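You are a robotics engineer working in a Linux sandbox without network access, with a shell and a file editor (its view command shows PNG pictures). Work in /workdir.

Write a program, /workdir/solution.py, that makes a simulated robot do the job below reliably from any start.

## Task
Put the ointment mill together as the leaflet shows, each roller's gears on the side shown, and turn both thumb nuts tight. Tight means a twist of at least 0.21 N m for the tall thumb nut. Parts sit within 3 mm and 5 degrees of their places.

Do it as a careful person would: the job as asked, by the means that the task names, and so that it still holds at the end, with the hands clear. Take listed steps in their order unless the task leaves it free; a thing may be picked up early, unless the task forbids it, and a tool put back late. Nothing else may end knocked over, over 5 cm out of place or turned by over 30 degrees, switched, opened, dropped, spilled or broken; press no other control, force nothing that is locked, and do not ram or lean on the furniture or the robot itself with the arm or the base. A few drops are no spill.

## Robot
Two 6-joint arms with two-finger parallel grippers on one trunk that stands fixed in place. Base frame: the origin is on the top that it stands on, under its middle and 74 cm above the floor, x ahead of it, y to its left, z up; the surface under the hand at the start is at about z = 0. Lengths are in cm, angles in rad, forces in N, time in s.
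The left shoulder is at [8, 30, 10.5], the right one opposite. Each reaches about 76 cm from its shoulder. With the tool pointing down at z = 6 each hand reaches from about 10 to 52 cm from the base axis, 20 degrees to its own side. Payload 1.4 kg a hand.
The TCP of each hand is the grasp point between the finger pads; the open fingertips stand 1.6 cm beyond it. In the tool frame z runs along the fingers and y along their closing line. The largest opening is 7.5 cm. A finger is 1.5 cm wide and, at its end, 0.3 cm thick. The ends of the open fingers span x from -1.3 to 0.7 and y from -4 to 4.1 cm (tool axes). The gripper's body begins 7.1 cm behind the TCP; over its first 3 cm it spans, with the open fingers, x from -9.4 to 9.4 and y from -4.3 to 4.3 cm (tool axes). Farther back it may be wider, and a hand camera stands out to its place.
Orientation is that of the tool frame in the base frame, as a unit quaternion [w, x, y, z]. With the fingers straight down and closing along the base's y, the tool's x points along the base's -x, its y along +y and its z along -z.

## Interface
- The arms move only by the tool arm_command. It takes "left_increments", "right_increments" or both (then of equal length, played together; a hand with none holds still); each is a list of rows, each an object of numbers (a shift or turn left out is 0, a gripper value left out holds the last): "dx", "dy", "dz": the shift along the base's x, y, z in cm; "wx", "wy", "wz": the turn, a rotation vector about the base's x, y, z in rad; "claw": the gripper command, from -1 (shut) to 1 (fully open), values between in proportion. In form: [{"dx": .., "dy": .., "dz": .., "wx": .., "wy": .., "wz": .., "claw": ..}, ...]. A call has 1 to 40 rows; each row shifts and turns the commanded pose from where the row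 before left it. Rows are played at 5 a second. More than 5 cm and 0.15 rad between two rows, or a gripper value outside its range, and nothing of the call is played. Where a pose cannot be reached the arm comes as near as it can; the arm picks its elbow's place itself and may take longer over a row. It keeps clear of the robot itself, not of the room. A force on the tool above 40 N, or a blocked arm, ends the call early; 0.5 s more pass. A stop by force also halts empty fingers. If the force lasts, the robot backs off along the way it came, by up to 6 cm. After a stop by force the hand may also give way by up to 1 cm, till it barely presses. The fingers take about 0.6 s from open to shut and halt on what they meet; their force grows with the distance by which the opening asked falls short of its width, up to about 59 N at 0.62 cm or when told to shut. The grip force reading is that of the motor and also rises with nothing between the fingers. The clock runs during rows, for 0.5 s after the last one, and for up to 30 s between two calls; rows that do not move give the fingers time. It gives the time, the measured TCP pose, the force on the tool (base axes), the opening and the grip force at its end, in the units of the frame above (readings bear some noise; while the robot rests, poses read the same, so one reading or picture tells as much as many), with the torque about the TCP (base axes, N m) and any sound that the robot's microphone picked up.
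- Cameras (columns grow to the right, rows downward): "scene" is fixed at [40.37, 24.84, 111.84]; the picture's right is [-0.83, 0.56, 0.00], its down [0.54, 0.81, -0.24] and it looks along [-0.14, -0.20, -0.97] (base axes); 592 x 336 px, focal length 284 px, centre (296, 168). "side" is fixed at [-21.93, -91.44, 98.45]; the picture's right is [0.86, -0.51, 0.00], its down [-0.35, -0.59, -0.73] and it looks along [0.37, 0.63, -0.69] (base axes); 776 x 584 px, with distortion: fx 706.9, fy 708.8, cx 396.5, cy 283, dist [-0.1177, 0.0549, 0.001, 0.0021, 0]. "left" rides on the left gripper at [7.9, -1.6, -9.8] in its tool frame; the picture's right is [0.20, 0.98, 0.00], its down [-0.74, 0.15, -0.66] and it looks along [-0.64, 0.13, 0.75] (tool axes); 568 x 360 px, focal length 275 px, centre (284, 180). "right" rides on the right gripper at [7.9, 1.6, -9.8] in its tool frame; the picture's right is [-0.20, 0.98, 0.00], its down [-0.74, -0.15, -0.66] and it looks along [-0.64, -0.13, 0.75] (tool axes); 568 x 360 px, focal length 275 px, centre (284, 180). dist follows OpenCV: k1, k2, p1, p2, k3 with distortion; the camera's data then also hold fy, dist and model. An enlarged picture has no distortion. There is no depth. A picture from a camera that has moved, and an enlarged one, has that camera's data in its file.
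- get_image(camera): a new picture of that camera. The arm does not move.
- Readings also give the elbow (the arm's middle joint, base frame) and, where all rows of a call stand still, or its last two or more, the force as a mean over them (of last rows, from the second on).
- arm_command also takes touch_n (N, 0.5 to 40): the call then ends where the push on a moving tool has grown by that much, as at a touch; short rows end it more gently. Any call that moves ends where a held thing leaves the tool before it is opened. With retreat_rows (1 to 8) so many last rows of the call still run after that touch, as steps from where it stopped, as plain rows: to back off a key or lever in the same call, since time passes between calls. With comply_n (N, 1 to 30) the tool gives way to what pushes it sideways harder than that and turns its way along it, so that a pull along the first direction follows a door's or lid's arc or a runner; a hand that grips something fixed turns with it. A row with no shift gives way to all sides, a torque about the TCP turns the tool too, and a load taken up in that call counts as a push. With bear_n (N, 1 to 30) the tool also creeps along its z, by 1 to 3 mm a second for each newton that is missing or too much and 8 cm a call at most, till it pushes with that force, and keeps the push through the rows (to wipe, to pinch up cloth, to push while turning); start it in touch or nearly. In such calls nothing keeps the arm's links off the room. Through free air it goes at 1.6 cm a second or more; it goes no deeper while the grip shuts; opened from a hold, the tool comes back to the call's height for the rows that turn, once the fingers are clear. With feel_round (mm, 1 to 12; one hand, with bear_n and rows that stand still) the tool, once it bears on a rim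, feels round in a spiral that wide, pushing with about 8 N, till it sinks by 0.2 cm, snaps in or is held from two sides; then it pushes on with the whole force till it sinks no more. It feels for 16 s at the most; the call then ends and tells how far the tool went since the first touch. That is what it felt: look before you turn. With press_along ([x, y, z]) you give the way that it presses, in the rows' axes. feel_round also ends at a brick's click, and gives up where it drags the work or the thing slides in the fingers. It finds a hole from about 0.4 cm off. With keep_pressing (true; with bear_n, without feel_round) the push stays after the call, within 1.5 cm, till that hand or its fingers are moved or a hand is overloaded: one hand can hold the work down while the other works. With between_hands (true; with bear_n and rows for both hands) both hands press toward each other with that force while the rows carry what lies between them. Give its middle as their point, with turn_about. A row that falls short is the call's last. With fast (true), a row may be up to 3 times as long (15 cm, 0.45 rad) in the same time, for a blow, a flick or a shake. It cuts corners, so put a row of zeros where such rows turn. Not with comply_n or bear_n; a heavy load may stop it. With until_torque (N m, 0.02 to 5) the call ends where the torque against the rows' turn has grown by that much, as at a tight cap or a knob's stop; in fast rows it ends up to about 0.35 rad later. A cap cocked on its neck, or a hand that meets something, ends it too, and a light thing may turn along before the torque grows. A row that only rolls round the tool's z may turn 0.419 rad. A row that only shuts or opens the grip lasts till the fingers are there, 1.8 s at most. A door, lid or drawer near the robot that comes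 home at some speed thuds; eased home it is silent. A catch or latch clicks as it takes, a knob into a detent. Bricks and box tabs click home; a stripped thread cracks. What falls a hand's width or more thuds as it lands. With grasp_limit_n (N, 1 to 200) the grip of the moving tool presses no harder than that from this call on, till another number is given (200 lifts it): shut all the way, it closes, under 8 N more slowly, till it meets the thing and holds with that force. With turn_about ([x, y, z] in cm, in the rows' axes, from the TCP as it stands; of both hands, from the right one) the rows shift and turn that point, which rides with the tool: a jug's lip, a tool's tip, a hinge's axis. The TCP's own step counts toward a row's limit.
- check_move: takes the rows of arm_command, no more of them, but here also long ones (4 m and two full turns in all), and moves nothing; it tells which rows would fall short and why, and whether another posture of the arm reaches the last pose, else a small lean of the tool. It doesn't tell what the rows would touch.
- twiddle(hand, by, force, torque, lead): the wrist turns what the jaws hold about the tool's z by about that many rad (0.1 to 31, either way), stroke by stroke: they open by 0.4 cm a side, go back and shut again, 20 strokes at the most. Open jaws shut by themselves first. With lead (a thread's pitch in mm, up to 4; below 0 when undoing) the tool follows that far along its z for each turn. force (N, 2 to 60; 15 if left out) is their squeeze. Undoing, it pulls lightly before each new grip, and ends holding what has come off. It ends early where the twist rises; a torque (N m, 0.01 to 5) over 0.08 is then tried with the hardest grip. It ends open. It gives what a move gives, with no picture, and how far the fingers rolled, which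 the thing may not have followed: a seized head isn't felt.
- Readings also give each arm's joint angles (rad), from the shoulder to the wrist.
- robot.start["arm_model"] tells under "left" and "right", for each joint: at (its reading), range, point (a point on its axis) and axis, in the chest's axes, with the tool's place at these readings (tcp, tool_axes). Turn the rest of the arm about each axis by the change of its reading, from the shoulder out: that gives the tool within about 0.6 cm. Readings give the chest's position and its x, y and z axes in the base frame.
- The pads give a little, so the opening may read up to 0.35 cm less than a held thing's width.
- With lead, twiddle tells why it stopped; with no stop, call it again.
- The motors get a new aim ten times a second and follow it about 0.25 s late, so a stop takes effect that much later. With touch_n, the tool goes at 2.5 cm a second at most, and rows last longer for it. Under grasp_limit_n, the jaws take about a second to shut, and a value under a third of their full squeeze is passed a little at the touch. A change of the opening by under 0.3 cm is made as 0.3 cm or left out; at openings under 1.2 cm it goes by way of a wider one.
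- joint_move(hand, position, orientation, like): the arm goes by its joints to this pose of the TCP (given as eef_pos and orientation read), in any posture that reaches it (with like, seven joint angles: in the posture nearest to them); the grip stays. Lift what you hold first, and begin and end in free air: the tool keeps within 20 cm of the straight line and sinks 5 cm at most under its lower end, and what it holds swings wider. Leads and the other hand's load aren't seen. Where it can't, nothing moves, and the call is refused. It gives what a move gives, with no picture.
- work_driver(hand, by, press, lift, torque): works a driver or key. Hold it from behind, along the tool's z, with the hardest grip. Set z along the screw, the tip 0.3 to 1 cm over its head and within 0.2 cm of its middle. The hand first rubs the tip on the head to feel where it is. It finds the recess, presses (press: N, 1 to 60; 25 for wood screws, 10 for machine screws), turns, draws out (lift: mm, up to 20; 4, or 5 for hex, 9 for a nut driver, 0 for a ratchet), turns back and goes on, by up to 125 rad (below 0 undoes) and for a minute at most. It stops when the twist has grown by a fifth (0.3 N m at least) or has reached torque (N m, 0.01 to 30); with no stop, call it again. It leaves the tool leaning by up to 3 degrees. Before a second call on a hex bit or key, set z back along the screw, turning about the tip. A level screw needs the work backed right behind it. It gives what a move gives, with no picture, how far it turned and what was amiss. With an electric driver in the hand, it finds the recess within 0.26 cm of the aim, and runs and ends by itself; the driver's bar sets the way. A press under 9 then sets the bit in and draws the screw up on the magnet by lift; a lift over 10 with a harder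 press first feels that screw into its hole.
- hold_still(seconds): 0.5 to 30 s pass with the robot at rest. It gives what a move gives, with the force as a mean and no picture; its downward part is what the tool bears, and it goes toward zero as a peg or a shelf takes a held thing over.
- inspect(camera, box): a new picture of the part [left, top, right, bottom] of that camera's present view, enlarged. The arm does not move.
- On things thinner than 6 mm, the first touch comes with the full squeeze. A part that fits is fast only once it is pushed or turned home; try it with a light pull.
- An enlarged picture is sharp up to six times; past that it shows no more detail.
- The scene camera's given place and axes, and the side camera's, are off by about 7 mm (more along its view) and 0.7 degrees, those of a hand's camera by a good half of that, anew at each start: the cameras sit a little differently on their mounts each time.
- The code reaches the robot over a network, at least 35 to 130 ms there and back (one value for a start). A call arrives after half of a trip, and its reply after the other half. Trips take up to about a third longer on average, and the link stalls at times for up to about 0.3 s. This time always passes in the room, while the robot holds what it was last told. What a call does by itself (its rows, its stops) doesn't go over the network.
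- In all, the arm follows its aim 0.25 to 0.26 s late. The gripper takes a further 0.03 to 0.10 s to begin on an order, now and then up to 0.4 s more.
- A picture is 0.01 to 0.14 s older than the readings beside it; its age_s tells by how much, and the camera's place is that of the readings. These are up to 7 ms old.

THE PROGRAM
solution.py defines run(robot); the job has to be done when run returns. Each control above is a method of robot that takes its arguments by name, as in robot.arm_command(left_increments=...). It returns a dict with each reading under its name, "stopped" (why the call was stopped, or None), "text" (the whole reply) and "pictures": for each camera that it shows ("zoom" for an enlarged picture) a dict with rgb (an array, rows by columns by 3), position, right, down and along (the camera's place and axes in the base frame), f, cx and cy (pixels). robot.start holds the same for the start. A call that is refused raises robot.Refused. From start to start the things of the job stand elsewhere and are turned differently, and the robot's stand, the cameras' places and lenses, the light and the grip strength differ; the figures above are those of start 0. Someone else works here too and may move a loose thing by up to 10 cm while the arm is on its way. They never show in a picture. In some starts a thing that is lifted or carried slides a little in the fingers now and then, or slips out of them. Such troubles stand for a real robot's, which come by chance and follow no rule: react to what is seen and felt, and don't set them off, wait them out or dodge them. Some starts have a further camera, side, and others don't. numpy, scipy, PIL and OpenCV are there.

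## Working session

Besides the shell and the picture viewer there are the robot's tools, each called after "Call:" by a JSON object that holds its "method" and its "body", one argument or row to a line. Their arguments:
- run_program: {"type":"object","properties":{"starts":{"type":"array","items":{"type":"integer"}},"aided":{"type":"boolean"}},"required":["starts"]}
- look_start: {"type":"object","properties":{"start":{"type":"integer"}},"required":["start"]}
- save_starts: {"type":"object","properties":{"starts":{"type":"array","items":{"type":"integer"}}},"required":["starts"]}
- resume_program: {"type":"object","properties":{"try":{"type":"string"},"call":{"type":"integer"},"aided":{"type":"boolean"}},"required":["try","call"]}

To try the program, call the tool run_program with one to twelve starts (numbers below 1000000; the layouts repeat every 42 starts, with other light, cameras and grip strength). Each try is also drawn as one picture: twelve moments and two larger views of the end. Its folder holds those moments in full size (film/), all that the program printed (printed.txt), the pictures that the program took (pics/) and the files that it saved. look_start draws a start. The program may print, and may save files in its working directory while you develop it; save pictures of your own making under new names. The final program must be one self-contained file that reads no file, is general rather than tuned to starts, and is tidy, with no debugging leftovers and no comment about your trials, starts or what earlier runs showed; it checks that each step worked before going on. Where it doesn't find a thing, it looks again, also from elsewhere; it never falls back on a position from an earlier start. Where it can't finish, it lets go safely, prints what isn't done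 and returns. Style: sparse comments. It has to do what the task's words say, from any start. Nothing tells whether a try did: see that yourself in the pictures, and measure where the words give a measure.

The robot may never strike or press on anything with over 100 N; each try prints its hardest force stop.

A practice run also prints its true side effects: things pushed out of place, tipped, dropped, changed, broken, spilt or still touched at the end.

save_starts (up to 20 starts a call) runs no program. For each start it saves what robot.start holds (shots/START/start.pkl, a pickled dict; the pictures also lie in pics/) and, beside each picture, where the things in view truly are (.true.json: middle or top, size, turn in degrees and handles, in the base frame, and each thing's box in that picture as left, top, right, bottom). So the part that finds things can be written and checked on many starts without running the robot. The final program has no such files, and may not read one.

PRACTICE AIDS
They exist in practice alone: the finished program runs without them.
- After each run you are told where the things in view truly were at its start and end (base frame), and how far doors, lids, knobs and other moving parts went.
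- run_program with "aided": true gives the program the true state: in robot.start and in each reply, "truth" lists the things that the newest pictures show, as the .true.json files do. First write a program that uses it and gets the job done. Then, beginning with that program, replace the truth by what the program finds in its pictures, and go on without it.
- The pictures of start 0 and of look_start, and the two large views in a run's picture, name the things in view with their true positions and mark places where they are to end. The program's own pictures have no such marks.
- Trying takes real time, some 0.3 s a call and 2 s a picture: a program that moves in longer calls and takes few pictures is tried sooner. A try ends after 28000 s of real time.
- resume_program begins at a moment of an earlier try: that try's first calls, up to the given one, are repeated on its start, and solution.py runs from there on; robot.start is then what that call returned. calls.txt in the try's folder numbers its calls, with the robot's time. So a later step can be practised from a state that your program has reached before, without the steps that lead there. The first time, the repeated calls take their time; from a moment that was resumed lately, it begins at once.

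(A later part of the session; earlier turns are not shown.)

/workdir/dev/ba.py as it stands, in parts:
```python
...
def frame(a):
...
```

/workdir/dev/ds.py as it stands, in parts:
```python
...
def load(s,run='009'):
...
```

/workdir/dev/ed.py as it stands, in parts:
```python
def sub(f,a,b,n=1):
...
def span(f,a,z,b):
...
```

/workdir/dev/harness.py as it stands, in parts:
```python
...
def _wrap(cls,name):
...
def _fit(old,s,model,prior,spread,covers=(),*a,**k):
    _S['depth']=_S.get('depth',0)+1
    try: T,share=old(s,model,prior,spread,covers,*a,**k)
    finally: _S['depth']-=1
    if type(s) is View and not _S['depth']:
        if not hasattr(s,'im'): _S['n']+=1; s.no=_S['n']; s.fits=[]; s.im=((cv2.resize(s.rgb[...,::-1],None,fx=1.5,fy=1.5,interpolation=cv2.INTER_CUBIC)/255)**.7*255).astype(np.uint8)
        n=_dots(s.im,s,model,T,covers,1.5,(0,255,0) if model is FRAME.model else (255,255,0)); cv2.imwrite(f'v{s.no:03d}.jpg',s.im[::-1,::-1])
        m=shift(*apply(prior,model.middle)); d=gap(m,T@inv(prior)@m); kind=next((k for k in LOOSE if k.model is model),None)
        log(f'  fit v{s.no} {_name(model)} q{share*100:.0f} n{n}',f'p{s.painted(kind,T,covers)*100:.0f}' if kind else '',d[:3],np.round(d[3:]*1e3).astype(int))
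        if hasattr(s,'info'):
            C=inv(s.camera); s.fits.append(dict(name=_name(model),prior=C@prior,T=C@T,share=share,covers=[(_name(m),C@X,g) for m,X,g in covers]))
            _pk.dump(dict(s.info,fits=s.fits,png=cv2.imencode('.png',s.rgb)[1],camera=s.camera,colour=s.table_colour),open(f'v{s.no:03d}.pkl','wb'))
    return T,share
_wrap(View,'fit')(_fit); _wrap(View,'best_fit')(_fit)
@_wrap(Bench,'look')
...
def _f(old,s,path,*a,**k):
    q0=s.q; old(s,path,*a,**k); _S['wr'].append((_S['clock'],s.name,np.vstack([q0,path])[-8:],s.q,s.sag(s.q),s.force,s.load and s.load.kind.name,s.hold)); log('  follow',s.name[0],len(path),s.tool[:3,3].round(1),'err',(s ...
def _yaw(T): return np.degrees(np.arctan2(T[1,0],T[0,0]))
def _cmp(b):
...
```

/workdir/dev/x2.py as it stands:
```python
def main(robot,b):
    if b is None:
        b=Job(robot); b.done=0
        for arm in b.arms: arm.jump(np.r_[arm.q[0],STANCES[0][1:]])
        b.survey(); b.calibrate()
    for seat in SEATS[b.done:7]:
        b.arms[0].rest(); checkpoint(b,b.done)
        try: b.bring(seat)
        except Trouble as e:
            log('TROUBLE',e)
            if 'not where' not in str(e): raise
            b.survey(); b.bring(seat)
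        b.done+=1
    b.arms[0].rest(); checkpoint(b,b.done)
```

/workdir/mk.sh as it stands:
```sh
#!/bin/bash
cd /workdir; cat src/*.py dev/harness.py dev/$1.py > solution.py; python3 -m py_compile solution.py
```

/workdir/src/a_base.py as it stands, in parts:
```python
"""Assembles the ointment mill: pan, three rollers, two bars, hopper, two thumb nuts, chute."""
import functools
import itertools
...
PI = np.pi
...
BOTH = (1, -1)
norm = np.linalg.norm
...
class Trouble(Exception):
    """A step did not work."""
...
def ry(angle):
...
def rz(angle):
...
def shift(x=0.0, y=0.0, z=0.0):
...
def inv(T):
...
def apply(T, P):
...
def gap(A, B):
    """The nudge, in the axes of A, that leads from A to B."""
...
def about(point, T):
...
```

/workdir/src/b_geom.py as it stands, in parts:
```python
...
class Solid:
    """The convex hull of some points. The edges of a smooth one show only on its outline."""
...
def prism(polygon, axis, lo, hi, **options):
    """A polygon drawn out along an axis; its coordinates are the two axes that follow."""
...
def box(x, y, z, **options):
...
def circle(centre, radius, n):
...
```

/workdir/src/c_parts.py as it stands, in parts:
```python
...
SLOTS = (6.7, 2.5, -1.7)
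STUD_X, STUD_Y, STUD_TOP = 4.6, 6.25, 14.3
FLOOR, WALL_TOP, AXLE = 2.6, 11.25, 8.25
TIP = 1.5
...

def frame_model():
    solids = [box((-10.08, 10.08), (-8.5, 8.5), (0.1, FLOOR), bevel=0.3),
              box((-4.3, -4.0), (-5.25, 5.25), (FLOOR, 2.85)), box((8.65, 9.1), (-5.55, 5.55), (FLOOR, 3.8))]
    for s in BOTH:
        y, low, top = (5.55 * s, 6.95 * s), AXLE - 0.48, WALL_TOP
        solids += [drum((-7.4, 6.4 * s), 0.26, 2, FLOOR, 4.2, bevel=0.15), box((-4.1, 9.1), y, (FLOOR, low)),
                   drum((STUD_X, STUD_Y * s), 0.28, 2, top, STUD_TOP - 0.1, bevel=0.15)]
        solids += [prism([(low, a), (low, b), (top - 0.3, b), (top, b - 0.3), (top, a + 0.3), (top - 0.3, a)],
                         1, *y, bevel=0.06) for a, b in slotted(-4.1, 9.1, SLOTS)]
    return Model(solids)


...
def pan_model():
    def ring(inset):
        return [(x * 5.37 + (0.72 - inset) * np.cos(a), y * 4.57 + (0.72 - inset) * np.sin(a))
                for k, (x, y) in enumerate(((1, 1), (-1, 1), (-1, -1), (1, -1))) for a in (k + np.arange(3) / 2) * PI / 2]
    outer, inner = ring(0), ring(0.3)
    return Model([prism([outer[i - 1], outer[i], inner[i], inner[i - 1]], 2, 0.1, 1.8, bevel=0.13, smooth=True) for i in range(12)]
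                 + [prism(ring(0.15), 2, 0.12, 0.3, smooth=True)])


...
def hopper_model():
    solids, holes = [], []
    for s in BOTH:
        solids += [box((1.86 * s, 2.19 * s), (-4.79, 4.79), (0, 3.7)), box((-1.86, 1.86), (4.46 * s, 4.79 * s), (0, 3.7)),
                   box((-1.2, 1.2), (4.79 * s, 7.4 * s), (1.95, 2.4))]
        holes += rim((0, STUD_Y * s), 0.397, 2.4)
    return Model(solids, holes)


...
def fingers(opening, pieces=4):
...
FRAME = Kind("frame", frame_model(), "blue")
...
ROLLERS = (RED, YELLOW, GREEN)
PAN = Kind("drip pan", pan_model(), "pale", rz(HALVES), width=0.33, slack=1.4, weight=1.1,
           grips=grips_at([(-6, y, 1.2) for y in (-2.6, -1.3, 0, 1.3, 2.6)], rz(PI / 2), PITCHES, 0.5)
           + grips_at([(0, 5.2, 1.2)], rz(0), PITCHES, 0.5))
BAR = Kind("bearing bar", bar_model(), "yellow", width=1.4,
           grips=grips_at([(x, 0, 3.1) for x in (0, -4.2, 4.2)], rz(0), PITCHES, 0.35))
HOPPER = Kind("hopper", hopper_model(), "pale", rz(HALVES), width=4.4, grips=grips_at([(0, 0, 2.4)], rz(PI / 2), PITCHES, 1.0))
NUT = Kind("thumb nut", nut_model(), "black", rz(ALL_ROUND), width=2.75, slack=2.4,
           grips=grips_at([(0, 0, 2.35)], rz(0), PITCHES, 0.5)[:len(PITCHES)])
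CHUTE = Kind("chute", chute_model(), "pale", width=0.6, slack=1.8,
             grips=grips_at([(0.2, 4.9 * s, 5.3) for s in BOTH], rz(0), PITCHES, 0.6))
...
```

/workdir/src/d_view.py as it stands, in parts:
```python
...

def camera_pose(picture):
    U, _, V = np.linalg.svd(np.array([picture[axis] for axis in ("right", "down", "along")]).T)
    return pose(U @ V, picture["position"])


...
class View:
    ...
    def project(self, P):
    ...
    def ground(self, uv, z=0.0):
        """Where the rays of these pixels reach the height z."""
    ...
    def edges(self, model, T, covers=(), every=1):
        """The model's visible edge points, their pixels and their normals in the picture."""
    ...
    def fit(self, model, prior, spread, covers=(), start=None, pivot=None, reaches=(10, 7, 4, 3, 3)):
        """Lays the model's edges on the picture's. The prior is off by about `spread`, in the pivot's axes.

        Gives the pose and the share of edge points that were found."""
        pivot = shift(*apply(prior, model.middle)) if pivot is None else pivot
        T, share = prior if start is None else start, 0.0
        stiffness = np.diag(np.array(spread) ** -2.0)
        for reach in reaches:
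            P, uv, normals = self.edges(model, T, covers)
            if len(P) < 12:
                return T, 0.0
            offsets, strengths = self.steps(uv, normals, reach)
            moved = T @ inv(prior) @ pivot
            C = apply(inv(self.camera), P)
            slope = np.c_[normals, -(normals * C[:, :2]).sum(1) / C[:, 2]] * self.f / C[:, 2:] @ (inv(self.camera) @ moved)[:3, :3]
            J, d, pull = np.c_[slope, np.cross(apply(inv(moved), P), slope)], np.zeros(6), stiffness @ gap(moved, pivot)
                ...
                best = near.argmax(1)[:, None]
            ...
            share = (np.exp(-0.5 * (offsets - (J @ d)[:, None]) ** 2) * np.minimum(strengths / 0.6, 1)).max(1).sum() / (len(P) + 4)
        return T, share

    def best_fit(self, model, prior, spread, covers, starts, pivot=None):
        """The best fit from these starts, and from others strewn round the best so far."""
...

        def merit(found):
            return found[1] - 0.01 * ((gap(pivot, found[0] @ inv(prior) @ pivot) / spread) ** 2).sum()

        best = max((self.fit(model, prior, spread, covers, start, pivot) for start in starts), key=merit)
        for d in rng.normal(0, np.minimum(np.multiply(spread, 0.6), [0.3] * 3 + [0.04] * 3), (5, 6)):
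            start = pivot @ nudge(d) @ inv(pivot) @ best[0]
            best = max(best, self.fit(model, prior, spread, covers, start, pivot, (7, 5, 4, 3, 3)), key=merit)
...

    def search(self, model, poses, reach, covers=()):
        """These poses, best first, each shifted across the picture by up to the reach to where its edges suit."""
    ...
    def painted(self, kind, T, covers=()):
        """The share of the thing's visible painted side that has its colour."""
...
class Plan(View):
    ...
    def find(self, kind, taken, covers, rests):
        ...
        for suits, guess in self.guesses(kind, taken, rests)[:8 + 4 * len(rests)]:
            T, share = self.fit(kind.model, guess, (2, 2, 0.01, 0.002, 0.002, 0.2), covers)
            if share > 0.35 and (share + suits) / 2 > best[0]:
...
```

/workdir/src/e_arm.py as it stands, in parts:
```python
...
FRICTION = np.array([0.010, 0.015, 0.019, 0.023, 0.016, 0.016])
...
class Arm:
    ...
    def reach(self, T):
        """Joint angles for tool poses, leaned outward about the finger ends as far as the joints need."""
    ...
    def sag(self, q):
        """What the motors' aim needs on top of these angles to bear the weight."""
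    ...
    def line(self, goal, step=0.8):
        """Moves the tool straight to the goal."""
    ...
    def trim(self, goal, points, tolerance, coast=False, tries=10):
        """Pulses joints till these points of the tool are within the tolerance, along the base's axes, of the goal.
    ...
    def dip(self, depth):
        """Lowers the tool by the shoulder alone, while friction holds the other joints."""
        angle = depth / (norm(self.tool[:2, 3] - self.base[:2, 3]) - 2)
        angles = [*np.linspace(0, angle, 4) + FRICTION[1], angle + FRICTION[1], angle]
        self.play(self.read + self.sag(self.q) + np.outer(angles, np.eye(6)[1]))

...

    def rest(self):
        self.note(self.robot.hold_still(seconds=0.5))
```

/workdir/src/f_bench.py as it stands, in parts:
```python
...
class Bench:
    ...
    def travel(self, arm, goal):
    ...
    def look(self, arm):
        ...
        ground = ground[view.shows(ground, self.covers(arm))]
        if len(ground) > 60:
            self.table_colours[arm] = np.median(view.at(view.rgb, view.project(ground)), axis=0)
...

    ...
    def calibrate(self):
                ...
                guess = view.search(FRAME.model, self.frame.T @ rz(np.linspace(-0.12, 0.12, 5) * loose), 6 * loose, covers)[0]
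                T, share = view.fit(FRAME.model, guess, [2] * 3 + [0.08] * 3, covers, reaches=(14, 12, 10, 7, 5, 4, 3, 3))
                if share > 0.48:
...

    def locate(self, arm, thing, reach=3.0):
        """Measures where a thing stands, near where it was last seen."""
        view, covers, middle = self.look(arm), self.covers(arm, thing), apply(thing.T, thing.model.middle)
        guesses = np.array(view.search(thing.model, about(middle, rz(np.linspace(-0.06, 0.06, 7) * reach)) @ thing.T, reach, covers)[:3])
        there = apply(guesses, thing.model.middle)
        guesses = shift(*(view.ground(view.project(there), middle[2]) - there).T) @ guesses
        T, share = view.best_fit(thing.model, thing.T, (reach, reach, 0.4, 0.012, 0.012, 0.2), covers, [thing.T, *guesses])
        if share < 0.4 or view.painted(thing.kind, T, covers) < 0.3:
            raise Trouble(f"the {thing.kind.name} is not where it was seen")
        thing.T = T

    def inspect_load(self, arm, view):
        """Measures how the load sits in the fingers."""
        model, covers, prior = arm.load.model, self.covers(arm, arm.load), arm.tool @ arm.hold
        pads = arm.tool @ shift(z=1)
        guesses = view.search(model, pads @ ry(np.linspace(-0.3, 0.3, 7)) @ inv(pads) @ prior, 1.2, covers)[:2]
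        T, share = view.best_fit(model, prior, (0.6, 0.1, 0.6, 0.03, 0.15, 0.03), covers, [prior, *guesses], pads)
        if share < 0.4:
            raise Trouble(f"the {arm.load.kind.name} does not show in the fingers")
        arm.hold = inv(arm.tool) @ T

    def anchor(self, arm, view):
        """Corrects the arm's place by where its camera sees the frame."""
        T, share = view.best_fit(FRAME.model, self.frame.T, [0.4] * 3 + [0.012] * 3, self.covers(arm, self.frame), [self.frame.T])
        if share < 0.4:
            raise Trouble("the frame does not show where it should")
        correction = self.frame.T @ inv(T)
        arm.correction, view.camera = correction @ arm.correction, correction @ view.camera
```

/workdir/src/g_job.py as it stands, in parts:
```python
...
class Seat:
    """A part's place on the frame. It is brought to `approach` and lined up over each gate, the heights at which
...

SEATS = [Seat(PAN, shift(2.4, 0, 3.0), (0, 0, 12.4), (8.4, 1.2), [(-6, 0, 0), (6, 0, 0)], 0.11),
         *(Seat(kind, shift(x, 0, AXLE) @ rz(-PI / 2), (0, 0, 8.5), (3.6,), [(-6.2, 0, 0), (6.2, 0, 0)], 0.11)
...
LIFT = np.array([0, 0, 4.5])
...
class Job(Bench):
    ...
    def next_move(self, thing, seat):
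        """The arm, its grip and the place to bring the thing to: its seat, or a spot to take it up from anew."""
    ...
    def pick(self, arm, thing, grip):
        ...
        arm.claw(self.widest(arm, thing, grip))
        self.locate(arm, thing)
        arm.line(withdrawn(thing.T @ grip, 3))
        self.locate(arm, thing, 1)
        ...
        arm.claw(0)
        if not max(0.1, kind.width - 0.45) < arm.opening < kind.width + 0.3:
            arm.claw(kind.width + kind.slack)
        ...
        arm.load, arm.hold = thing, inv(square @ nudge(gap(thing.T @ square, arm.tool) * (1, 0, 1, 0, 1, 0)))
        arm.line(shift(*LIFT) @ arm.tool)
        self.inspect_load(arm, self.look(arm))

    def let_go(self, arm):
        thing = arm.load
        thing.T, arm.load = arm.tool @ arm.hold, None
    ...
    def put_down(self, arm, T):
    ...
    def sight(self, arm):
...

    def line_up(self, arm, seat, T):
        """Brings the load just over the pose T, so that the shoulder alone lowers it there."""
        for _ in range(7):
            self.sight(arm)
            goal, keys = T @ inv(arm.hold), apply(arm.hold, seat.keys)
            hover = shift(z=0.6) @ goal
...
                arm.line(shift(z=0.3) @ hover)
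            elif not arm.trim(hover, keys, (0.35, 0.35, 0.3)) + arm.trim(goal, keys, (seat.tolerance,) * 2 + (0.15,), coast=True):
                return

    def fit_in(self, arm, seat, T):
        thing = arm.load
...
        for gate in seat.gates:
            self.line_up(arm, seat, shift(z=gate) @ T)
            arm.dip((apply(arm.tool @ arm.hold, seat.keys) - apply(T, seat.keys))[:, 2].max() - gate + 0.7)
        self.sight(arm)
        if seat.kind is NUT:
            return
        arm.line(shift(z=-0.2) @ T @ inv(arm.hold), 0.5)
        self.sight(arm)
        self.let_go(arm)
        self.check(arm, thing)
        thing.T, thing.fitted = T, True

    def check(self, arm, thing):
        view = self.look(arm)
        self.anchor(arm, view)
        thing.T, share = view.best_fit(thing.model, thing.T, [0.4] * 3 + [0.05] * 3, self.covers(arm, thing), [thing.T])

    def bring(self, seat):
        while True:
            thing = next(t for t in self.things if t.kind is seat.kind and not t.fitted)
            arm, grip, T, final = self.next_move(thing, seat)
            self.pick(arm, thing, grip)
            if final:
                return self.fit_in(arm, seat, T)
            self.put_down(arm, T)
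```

```bash
cd /workdir && cat > /tmp/e.py <<'E'
exec(open('/workdir/dev/ed.py').read())
sub('a_base.py','import functools','import collections\nimport functools')
sub('c_parts.py','FLOOR, WALL_TOP, AXLE = 2.6, 11.25, 8.25','FLOOR, WALL_TOP, AXLE = 3.0, 11.5, 8.5')
span('c_parts.py','    solids = [box((-10.08','        solids += [prism([(low, a)','''    solids = [box((-10.1, 10.1), (-8.48, 8.48), (0.5, FLOOR), bevel=0.3),
              box((-4.29, -4.04), (-5.45, 5.45), (FLOOR, 3.13)), box((8.6, 9.1), (-5.55, 5.55), (FLOOR, 4.15))]
    for s in BOTH:
        y, low, top = (5.55 * s, 6.95 * s), AXLE - 0.5, WALL_TOP
        solids += [pin((-7.35, 6.41 * s), FLOOR, 4.52, 0.3, 0.1), pin((STUD_X, STUD_Y * s), top, STUD_TOP + 0.03, 0.13, 0.19),
                   box((-4.1, 9.1), y, (FLOOR, low))]
''')
sub('c_parts.py','def frame_model():','''def pin(centre, foot, top, taper, tip):
    return Solid([(*p, z) for radius, z in ((0.28, foot), (0.28, top - taper), (tip, top)) for p in circle(centre, radius, 12)], smooth=True)


def frame_model():''')
sub('c_parts.py','(x * 5.37 + (0.72 - inset) * np.cos(a), y * 4.57 + (0.72 - inset) * np.sin(a))','(x * 5.45 + (0.65 - inset) * np.cos(a), y * 4.66 + (0.65 - inset) * np.sin(a))')
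sub('c_parts.py','ring(0), ring(0.3)','ring(0), ring(0.25)')
sub('c_parts.py','2, 0.1, 1.8, bevel=0.13','2, 0.05, 1.8, bevel=0.13')
sub('c_parts.py','''box((1.86 * s, 2.19 * s), (-4.79, 4.79), (0, 3.7)), box((-1.86, 1.86), (4.46 * s, 4.79 * s), (0, 3.7)),
                   box((-1.2, 1.2), (4.79 * s, 7.4 * s), (1.95, 2.4))''','''box((1.85 * s, 2.19 * s), (-4.79, 4.79), (0, 3.7)), box((-1.85, 1.85), (4.45 * s, 4.79 * s), (0, 3.7)),
                   box((-1.2, 1.2), (4.79 * s, 7.4 * s), (2.0, 2.4))''')
sub('c_parts.py','"yellow", width=1.4,','"yellow", width=1.4, weight=2.0,')
# matches
sub('d_view.py','''def camera_pose(''','''Match = collections.namedtuple("Match", "T share count")


def camera_pose(''')
sub('d_view.py','''                return T, 0.0
''','''                return Match(T, 0.0, len(P))
''')
sub('d_view.py','''        return T, share

    def best_fit''','''        return Match(T, share, len(P))

    def best_fit''')
sub('d_view.py','Gives the pose and the share of edge points that were found.','Gives the pose, the share of the visible edge points that were found, and their count.')
sub('d_view.py','return found[1] - 0.01 * ((gap(pivot, found[0] @','return found.share - 0.01 * ((gap(pivot, found.T @')
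sub('d_view.py','inv(pivot) @ best[0]','inv(pivot) @ best.T')
sub('d_view.py','T, share = self.fit(kind.model, guess','T, share, _ = self.fit(kind.model, guess')
sub('f_bench.py','T, share = view.fit(','T, share, _ = view.fit(',0)
sub('f_bench.py','if len(ground) > 60:','if len(ground) > 15:')
span('f_bench.py','    def locate(',None,'''    def locate(self, arm, thing, reach=3.0):
        """Measures where a thing stands, near where it was last seen. Tells whether it faces the way that was thought."""
        view, covers, model = self.look(arm), self.covers(arm, thing), thing.model
        middle, spread = apply(thing.T, model.middle), (reach, reach, 0.4, 0.012, 0.012, 0.2)

        def seek(T):
            guesses = np.array(view.search(model, about(middle, rz(np.linspace(-0.06, 0.06, 7) * reach)) @ T, reach, covers)[:3])
            there = apply(guesses, model.middle)
            guesses = shift(*(view.ground(view.project(there), middle[2]) - there).T) @ guesses
            return view.best_fit(model, T, spread, covers, [T, *guesses], shift(*middle))

        found = as_thought = seek(thing.T)
        if thing.kind in (BAR, CHUTE) and reach > 1:
            other = seek(thing.T @ rz(PI)) if thing.kind is CHUTE else view.fit(model, found.T @ rz(PI), [1e-3] * 6, covers)
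            if (other.share - 0.4) * (other.count + 4) > (found.share - 0.4) * (found.count + 4) + 1:
                found = other
        if found.share < 0.4 or (thing.kind.colour != "pale" and view.painted(thing.kind, found.T, covers) < 0.25):
            raise Trouble(f"the {thing.kind.name} is not where it was seen")
        thing.T = found.T
        return found is as_thought

    def inspect_load(self, arm, view):
        """Measures how the load sits in the fingers."""
        kind, covers, prior = arm.load.kind, self.covers(arm, arm.load), arm.tool @ arm.hold
        if not arm.holds(kind):
            raise Trouble(f"the {kind.name} slipped from the fingers")
        pads = arm.tool @ shift(z=1)
        for slip in (1, 2.5):
            guesses = view.search(kind.model, pads @ ry(np.arange(-0.2 * slip, 0.21 * slip, 0.1)) @ inv(pads) @ prior, slip, covers)
            spread = (0.5 * slip, 0.1, 0.5 * slip, 0.03, 0.12 * slip, 0.03)
            found = view.best_fit(kind.model, prior, spread, covers, [prior, *guesses[:3]], pads)
            if found.share > 0.45 and found.count > 30:
                arm.hold = inv(arm.tool) @ found.T
                return True
            if len(view.edges(kind.model, prior, covers)[0]) < 60:
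                break
        return False

    def anchor(self, arm, view):
        """Corrects the arm's place by where its camera sees the frame."""
        found = view.best_fit(FRAME.model, self.frame.T, [0.4] * 3 + [0.012] * 3, self.covers(arm, self.frame), [self.frame.T])
        if found.share > 0.45:
            correction = self.frame.T @ inv(found.T)
            arm.correction, view.camera = correction @ arm.correction, correction @ view.camera
''')
sub('e_arm.py','''    def rest(self):''','''    def holds(self, kind):
        return max(0.1, kind.width - 0.5) < self.opening < kind.width + 0.4

    def rest(self):''')
span('g_job.py','SEATS = [','LIFT =','''SEATS = [Seat(PAN, shift(2.38, 0, FLOOR), (0, 0, 12.4), (8.5, 1.15), [(-6, 0, 0), (6, 0, 0)], 0.13),
         *(Seat(kind, shift(x, 0, AXLE) @ rz(-PI / 2), (0, 0, 8.3), (3.5,), [(-6.2, 0, 0), (6.2, 0, 0)], 0.13)
           for kind, x in zip(ROLLERS, SLOTS)),
         *(Seat(BAR, shift(SLOTS[1], STUD_Y * s, WALL_TOP - 2.4), (0, 0, 6), (2.8,), [(2.1, 0, 2.4), (-1, 0, 2.4)], 0.09)
           for s in BOTH),
         Seat(HOPPER, shift(STUD_X, 0, 10.7), (0, 0, 4.5), (1.6,), [(0, STUD_Y * s, 2) for s in BOTH], 0.1),
         *(Seat(NUT, shift(STUD_X, STUD_Y * s, 13.1), (0, 0, 3.5), (1.2,), [(0, 0, 0)], 0.08) for s in BOTH),
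         Seat(CHUTE, shift(-6.95, 0, FLOOR), (-1, 0, 4), (1.5,), [(-0.4, 6.4 * s, 0) for s in BOTH], 0.11)]
''')
sub('g_job.py','if not max(0.1, kind.width - 0.45) < arm.opening < kind.width + 0.3:','if not arm.holds(kind):')
sub('g_job.py','''        self.locate(arm, thing)
''','''        if not self.locate(arm, thing):
            return False
''')
sub('g_job.py','''        arm.line(shift(*LIFT) @ arm.tool)
        self.inspect_load(arm, self.look(arm))
''','''        arm.line(shift(*LIFT) @ arm.tool)
        if not self.inspect_load(arm, self.look(arm)):
            raise Trouble(f"the {kind.name} sits wrongly in the fingers")
        return True
''')
span('g_job.py','    def line_up(',None,'''    def line_up(self, arm, seat, T):
        """Brings the load just over the pose T, so that the shoulder alone lowers it there."""
        for _ in range(6):
            goal, keys = T @ inv(arm.hold), apply(arm.hold, seat.keys)
            hover = shift(z=0.6) @ goal
            if norm(apply(arm.tool, keys) - apply(hover, keys), axis=1).max() > 0.9:
                arm.line(shift(z=0.2) @ hover)
            elif not arm.trim(hover, keys, (0.4, 0.4, 0.3)) + arm.trim(goal, keys, (seat.tolerance,) * 2 + (0.2,), coast=True):
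                return
            self.sight(arm)

    def height(self, arm, seat, T):
        return (apply(arm.tool @ arm.hold, seat.keys) - apply(T, seat.keys))[:, 2].max()

    def enter(self, arm, seat, T, gate):
        """Gets the load past the gate, lifting it and aiming a little to the side each time that it catches."""
        for attempt in range(10):
            aside = 0.06 * np.sqrt(max(attempt - 1, 0)) * np.array([np.cos(2.4 * attempt), np.sin(2.4 * attempt)])
            self.line_up(arm, seat, shift(*aside, gate) @ T)
            for _ in range(2):
                arm.dip(self.height(arm, seat, T) - gate + 0.8)
                self.sight(arm)
                if self.height(arm, seat, T) < gate - 0.45:
                    return
            if seat.kind is NUT:
                return
            arm.dip(-0.6)
            self.sight(arm)
        raise Trouble(f"the {seat.kind.name} does not go in")

    def fit_in(self, arm, seat, T):
        thing = arm.load
        self.travel(arm, arm.reach(shift(*seat.approach) @ T @ inv(arm.hold)))
        self.sight(arm)
        for gate in seat.gates:
            self.enter(arm, seat, T, gate)
        if seat.kind is NUT:
            return
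        for push in (0.0, 0.5, 1.0):
            if self.height(arm, seat, T) > 0.25:
                arm.line(shift(z=-push) @ T @ inv(arm.hold), 0.5)
                self.sight(arm)
        self.let_go(arm)
        self.check(arm, thing)
        thing.T, thing.fitted = T, True

    def check(self, arm, thing):
        view = self.look(arm)
        self.anchor(arm, view)
        thing.T = view.best_fit(thing.model, thing.T, [0.4] * 3 + [0.05] * 3, self.covers(arm, thing), [thing.T]).T

    def bring(self, seat):
        while True:
            thing = next(t for t in self.things if t.kind is seat.kind and not t.fitted)
            arm, grip, T, final = self.next_move(thing, seat)
            if self.pick(arm, thing, grip):
                if final:
                    return self.fit_in(arm, seat, T)
                self.put_down(arm, T)
''')
sub('e_arm.py','''        angles = [*np.linspace(0, angle, 4) + FRICTION[1], angle + FRICTION[1], angle]''','''        lead = FRICTION[1] * np.sign(depth)
        angles = [*np.linspace(0, angle, 4) + lead, angle + lead, angle]''')
sub('dev/harness.py','try: T,share=old(','try: T,share,_=found=old(')
sub('dev/harness.py','    return T,share\n','    return found\n')
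sub('dev/harness.py',"""q0=s.q; old(s,path,*a,**k); _S['wr'].append((_S['clock'],s.name,np.vstack([q0,path])[-8:],s.q,s.sag(s.q),s.force,s.load and s.load.kind.name,s.hold));""","old(s,path,*a,**k);")
sub('dev/harness.py',"def _yaw(T)","""@_wrap(Arm,'play')
def _f(old,s,aims,*a,**k):
    import sys; b=s.read; a0=s.aim; who=sys._getframe(2).f_code.co_name; loc=sys._getframe(2).f_locals
    try: return old(s,aims,*a,**k)
    finally: _S['wr'].append(dict(t=_S['clock'],arm=s.name,who=who,before=b,aim0=a0,aims=np.array(aims)[-12:],after=s.read,sag=s.sag(s.q),F=s.force,M=s.moment,load=s.load and s.load.kind.name,w=s.load and s.load.kind.weight,hold=s.hold,step=loc.get('step')))
def _yaw(T)""")
sub('dev/x2.py','SEATS[b.done:7]','SEATS[b.done:8]')
E
python3 /tmp/e.py; ./mk.sh x2
```

```text
(no output)
```

Call:
{"method": "run_program", "body": {
  "starts": [0,3,8,13,28],
  "aided": true
}}

```text
start 0: the program ran to its end; ended at 449 s after 246 calls; force stops 0; side effects: none; picture: runs/019_start0/film.png
truly, at the start (base frame, cm): drip pan middle [16.4, -15.5, 0.9], turned -34.0 degrees; outlet chute middle [37.1, -18.9, 3.3], turned -88.0 degrees; feed hopper middle [23.8, -33.2, 1.9], turned -1.0 degrees; bearing bar middle [20.6, -42.8, 1.8], turned -80.0 degrees; bearing bar middle [47.3, -28.2, 1.8], turned -123.0 degrees; red geared roller middle [33.9, 33.5, 3.9], turned -19.0 degrees; yellow geared roller middle [35.5, 40.9, 3.9], turned -19.0 degrees; green geared roller middle [30.6, 26.7, 3.9], turned -19.0 degrees; tall thumb nut middle [50.8, 27.9, 1.5], turned -26.0 degrees; tall thumb nut middle [61.8, 36.4, 1.5], turned -127.0 degrees; roller draining rack middle [33.9, 36.1, 2.3], turned -19.0 degrees; ointment mill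 frame middle [30.4, 5.0, 7.2], turned -90.0 degrees; leaflet middle [65.1, 9.1, 13.3], turned -89.0 degrees; batch label box middle [69.9, -53.0, 2.5], turned -102.0 degrees
truly, at the end (base frame, cm): drip pan middle [32.8, 4.9, 3.9], turned 90.0 degrees; outlet chute middle [37.1, -18.9, 3.3], turned -88.0 degrees; feed hopper middle [23.8, -33.2, 1.9], turned -1.0 degrees; bearing bar middle [20.6, -42.8, 1.8], turned -80.0 degrees; bearing bar middle [47.3, -28.2, 1.8], turned -123.0 degrees; red geared roller middle [37.1, 4.0, 8.5], turned -90.0 degrees; yellow geared roller middle [33.0, 5.0, 8.5], turned -90.0 degrees; green geared roller middle [30.6, 26.7, 3.9], turned -19.0 degrees; tall thumb nut middle [50.8, 27.9, 1.5], turned -26.0 degrees; tall thumb nut middle [61.8, 36.4, 1.5], turned -127.0 degrees; ointment mill frame middle [30.4, 5.0, 7.2], turned -90.0 degrees; roller draining rack middle [33.9, 36.1, 2.3], turned -19.0 degrees; leaflet middle [65.1, 9.1, 13.3], turned -89.0 degrees
ring
    thing = next(t for t in self.things if t.kind is seat.kind and not t.fitted)
StopIteration

start 3: the program ran to its end; ended at 389 s after 279 calls; force stops 0; side effects: w mill pan is still touched; picture: runs/019_start3/film.png
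truly, at the start (base frame, cm): drip pan middle [23.0, -22.4, 0.9], turned -48.0 degrees; outlet chute middle [48.6, -6.4, 3.3], turned -61.0 degrees; feed hopper middle [28.2, -44.2, 1.9], turned 114.0 degrees; bearing bar middle [42.0, -28.2, 1.8], turned 170.0 degrees; bearing bar middle [58.2, -29.4, 1.8], turned -118.0 degrees; red geared roller middle [37.9, 33.8, 3.9], turned -6.0 degrees; yellow geared roller middle [37.7, 41.4, 3.9], turned -6.0 degrees; green geared roller middle [36.2, 26.4, 3.9], turned -6.0 degrees; tall thumb nut middle [23.1, 23.5, 1.5], turned 34.0 degrees; tall thumb nut middle [57.4, 28.9, 1.5], turned -100.0 degrees; roller draining rack middle [37.2, 36.3, 2.3], turned -6.0 degrees; ointment mill frame middle [30.4, 5.0, 7.2], turned -90.0 degrees; leaflet middle [66.6, 1.9, 13.3], turned -91.0 degrees; batch label box middle [69.9, -53.0, 2.5], turned -102.0 degrees
truly, at the end (base frame, cm): drip pan middle [32.6, 4.5, 12.9], turned 91.0 degrees; outlet chute middle [48.6, -6.4, 3.3], turned -61.0 degrees; feed hopper middle [28.2, -44.2, 1.9], turned 114.0 degrees; bearing bar middle [42.0, -28.2, 1.8], turned 170.0 degrees; bearing bar middle [58.2, -29.4, 1.8], turned -118.0 degrees; red geared roller middle [37.9, 33.8, 3.9], turned -6.0 degrees; yellow geared roller middle [37.7, 41.4, 3.9], turned -6.0 degrees; green geared roller middle [36.2, 26.4, 3.9], turned -6.0 degrees; tall thumb nut middle [23.1, 23.5, 1.5], turned 34.0 degrees; tall thumb nut middle [57.4, 28.9, 1.5], turned -100.0 degrees; ointment mill frame middle [30.4, 5.0, 7.2], turned -90.0 degrees; roller draining rack middle [37.2, 36.3, 2.3], turned -6.0 degrees; leaflet middle [66.6, 1.9, 13.3], turned -91.0 degrees
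ise Trouble(f"the {seat.kind.name} does not go in")
<run_path>.Trouble: the drip pan does not go in

start 8: the program ran to its end; ended at 910 s after 618 calls; force stops 0; side effects: w mill bar2 is still touched; picture: runs/019_start8/film.png
truly, at the start (base frame, cm): drip pan middle [14.5, -8.0, 0.9], turned -75.0 degrees; outlet chute middle [47.2, -10.7, 3.3], turned -75.0 degrees; feed hopper middle [24.9, -30.3, 1.9], turned 46.0 degrees; bearing bar middle [58.5, -34.8, 1.8], turned -129.0 degrees; bearing bar middle [40.2, -27.3, 1.8], turned -128.0 degrees; red geared roller middle [34.2, 33.7, 3.9], turned -1.0 degrees; yellow geared roller middle [33.3, 41.2, 3.9], turned -1.0 degrees; green geared roller middle [33.2, 26.2, 3.9], turned -1.0 degrees; tall thumb nut middle [58.8, 40.3, 1.5], turned 29.0 degrees; tall thumb nut middle [45.0, 48.2, 1.5], turned 179.0 degrees; roller draining rack middle [33.3, 36.2, 2.3], turned -1.0 degrees; batch label box middle [69.9, -48.0, 2.5], turned -102.0 degrees; ointment mill frame middle [30.4, 10.0, 7.2], turned -90.0 degrees
truly, at the end (base frame, cm): drip pan middle [32.8, 10.1, 3.9], turned -91.0 degrees; outlet chute middle [47.2, -10.7, 3.3], turned -75.0 degrees; feed hopper middle [24.9, -30.3, 1.9], turned 46.0 degrees; bearing bar middle [32.9, 16.3, 10.9], turned -90.0 degrees; bearing bar middle [32.7, 3.8, 13.7], turned -90.0 degrees; red geared roller middle [37.2, 9.0, 8.5], turned -90.0 degrees; yellow geared roller middle [32.9, 9.9, 8.5], turned -90.0 degrees; green geared roller middle [28.6, 10.0, 8.5], turned -90.0 degrees; tall thumb nut middle [58.8, 40.3, 1.5], turned 29.0 degrees; tall thumb nut middle [45.0, 48.2, 1.5], turned 179.0 degrees; ointment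 mill frame middle [30.4, 10.0, 7.2], turned -90.0 degrees; leaflet middle [64.6, 9.6, 13.3], turned -87.0 degrees; roller draining rack middle [33.3, 36.2, 2.3], turned -1.0 degrees
 Trouble(f"the {seat.kind.name} does not go in")
<run_path>.Trouble: the bearing bar does not go in

start 13: the program ran to its end; ended at 341 s after 184 calls; force stops 0; side effects: none; picture: runs/019_start13/film.png
truly, at the start (base frame, cm): drip pan middle [38.5, -10.4, 0.9], turned 25.0 degrees; outlet chute middle [42.1, 23.7, 3.3], turned 79.0 degrees; feed hopper middle [21.5, -8.2, 1.9], turned -54.0 degrees; bearing bar middle [54.9, -21.5, 1.8], turned 99.0 degrees; bearing bar middle [23.7, -28.8, 1.8], turned 54.0 degrees; red geared roller middle [26.6, 30.9, 3.9], turned 3.0 degrees; yellow geared roller middle [25.4, 38.4, 3.9], turned 3.0 degrees; green geared roller middle [26.1, 23.4, 3.9], turned 3.0 degrees; tall thumb nut middle [24.9, 51.4, 1.5], turned 163.0 degrees; tall thumb nut middle [39.2, 51.0, 1.5], turned -61.0 degrees; roller draining rack middle [25.6, 33.3, 2.3], turned 3.0 degrees; ointment mill frame middle [25.4, 10.0, 7.2], turned -90.0 degrees; leaflet middle [61.0, 7.4, 13.3], turned -90.0 degrees; batch label box middle [64.9, -48.0, 2.5], turned -102.0 degrees
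truly, at the end (base frame, cm): drip pan middle [27.8, 9.8, 3.9], turned 90.0 degrees; outlet chute middle [42.1, 23.7, 3.3], turned 79.0 degrees; feed hopper middle [21.5, -8.2, 1.9], turned -54.0 degrees; bearing bar middle [54.9, -21.5, 1.8], turned 99.0 degrees; bearing bar middle [23.7, -28.8, 1.8], turned 54.0 degrees; red geared roller middle [32.0, 9.0, 8.5], turned -90.0 degrees; yellow geared roller middle [25.4, 38.4, 3.9], turned 3.0 degrees; green geared roller middle [26.1, 23.4, 3.9], turned 3.0 degrees; tall thumb nut middle [24.9, 51.4, 1.5], turned 163.0 degrees; tall thumb nut middle [39.2, 51.0, 1.5], turned -61.0 degrees; ointment mill frame middle [25.4, 10.0, 7.2], turned -90.0 degrees; roller draining rack middle [25.6, 33.3, 2.3], turned 3.0 degrees; leaflet middle [61.0, 7.4, 13.3], turned -90.0 degrees
me} from where it lies")
<run_path>.Trouble: no hand can bring the yellow roller from where it lies

start 28: the program ran to its end; ended at 1468 s after 1161 calls; force stops 0; side effects: w mill bar2 is still touched; picture: runs/019_start28/film.png
truly, at the start (base frame, cm): drip pan middle [28.3, -21.8, 0.9], turned -85.0 degrees; outlet chute middle [46.9, -28.7, 3.3], turned -165.0 degrees; feed hopper middle [27.2, -35.6, 1.9], turned 4.0 degrees; bearing bar middle [61.0, -44.3, 1.8], turned -104.0 degrees; bearing bar middle [19.4, -47.2, 1.8], turned -17.0 degrees; red geared roller middle [43.8, 17.1, 3.9], turned -19.0 degrees; yellow geared roller middle [45.4, 24.5, 3.9], turned -19.0 degrees; green geared roller middle [40.5, 10.3, 3.9], turned -19.0 degrees; tall thumb nut middle [32.9, 40.3, 1.5], turned -26.0 degrees; tall thumb nut middle [28.0, 8.1, 1.5], turned 85.0 degrees; roller draining rack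 middle [43.8, 19.7, 2.3], turned -19.0 degrees; ointment mill frame middle [30.4, -5.0, 7.2], turned -90.0 degrees; leaflet middle [66.3, -5.0, 13.3], turned -90.0 degrees; cream base tub middle [69.9, 55.0, 7.0], turned -78.0 degrees
truly, at the end (base frame, cm): drip pan middle [34.3, -5.0, 5.1], turned -90.0 degrees; outlet chute middle [46.9, -28.7, 3.3], turned -165.0 degrees; feed hopper middle [27.2, -35.6, 1.9], turned 4.0 degrees; bearing bar middle [61.0, -44.3, 1.8], turned -104.0 degrees; bearing bar middle [32.9, 1.2, 13.5], turned -90.0 degrees; red geared roller middle [37.0, -5.9, 8.7], turned -90.0 degrees; yellow geared roller middle [32.9, -5.0, 8.5], turned -90.0 degrees; green geared roller middle [28.7, -5.1, 8.5], turned -90.0 degrees; tall thumb nut middle [32.9, 40.3, 1.5], turned -26.0 degrees; tall thumb nut middle [28.0, 8.1, 1.5], turned 85.0 degrees; ointment mill frame middle [30.4, -5.0, 7.2], turned -90.0 degrees; roller draining rack middle [43.8, 19.8, 2.3], turned -19.0 degrees; leaflet middle [66.3, -5.0, 13.3], turned -90.0 degrees
 Trouble(f"the {seat.kind.name} does not go in")
<run_path>.Trouble: the bearing bar does not go in
```

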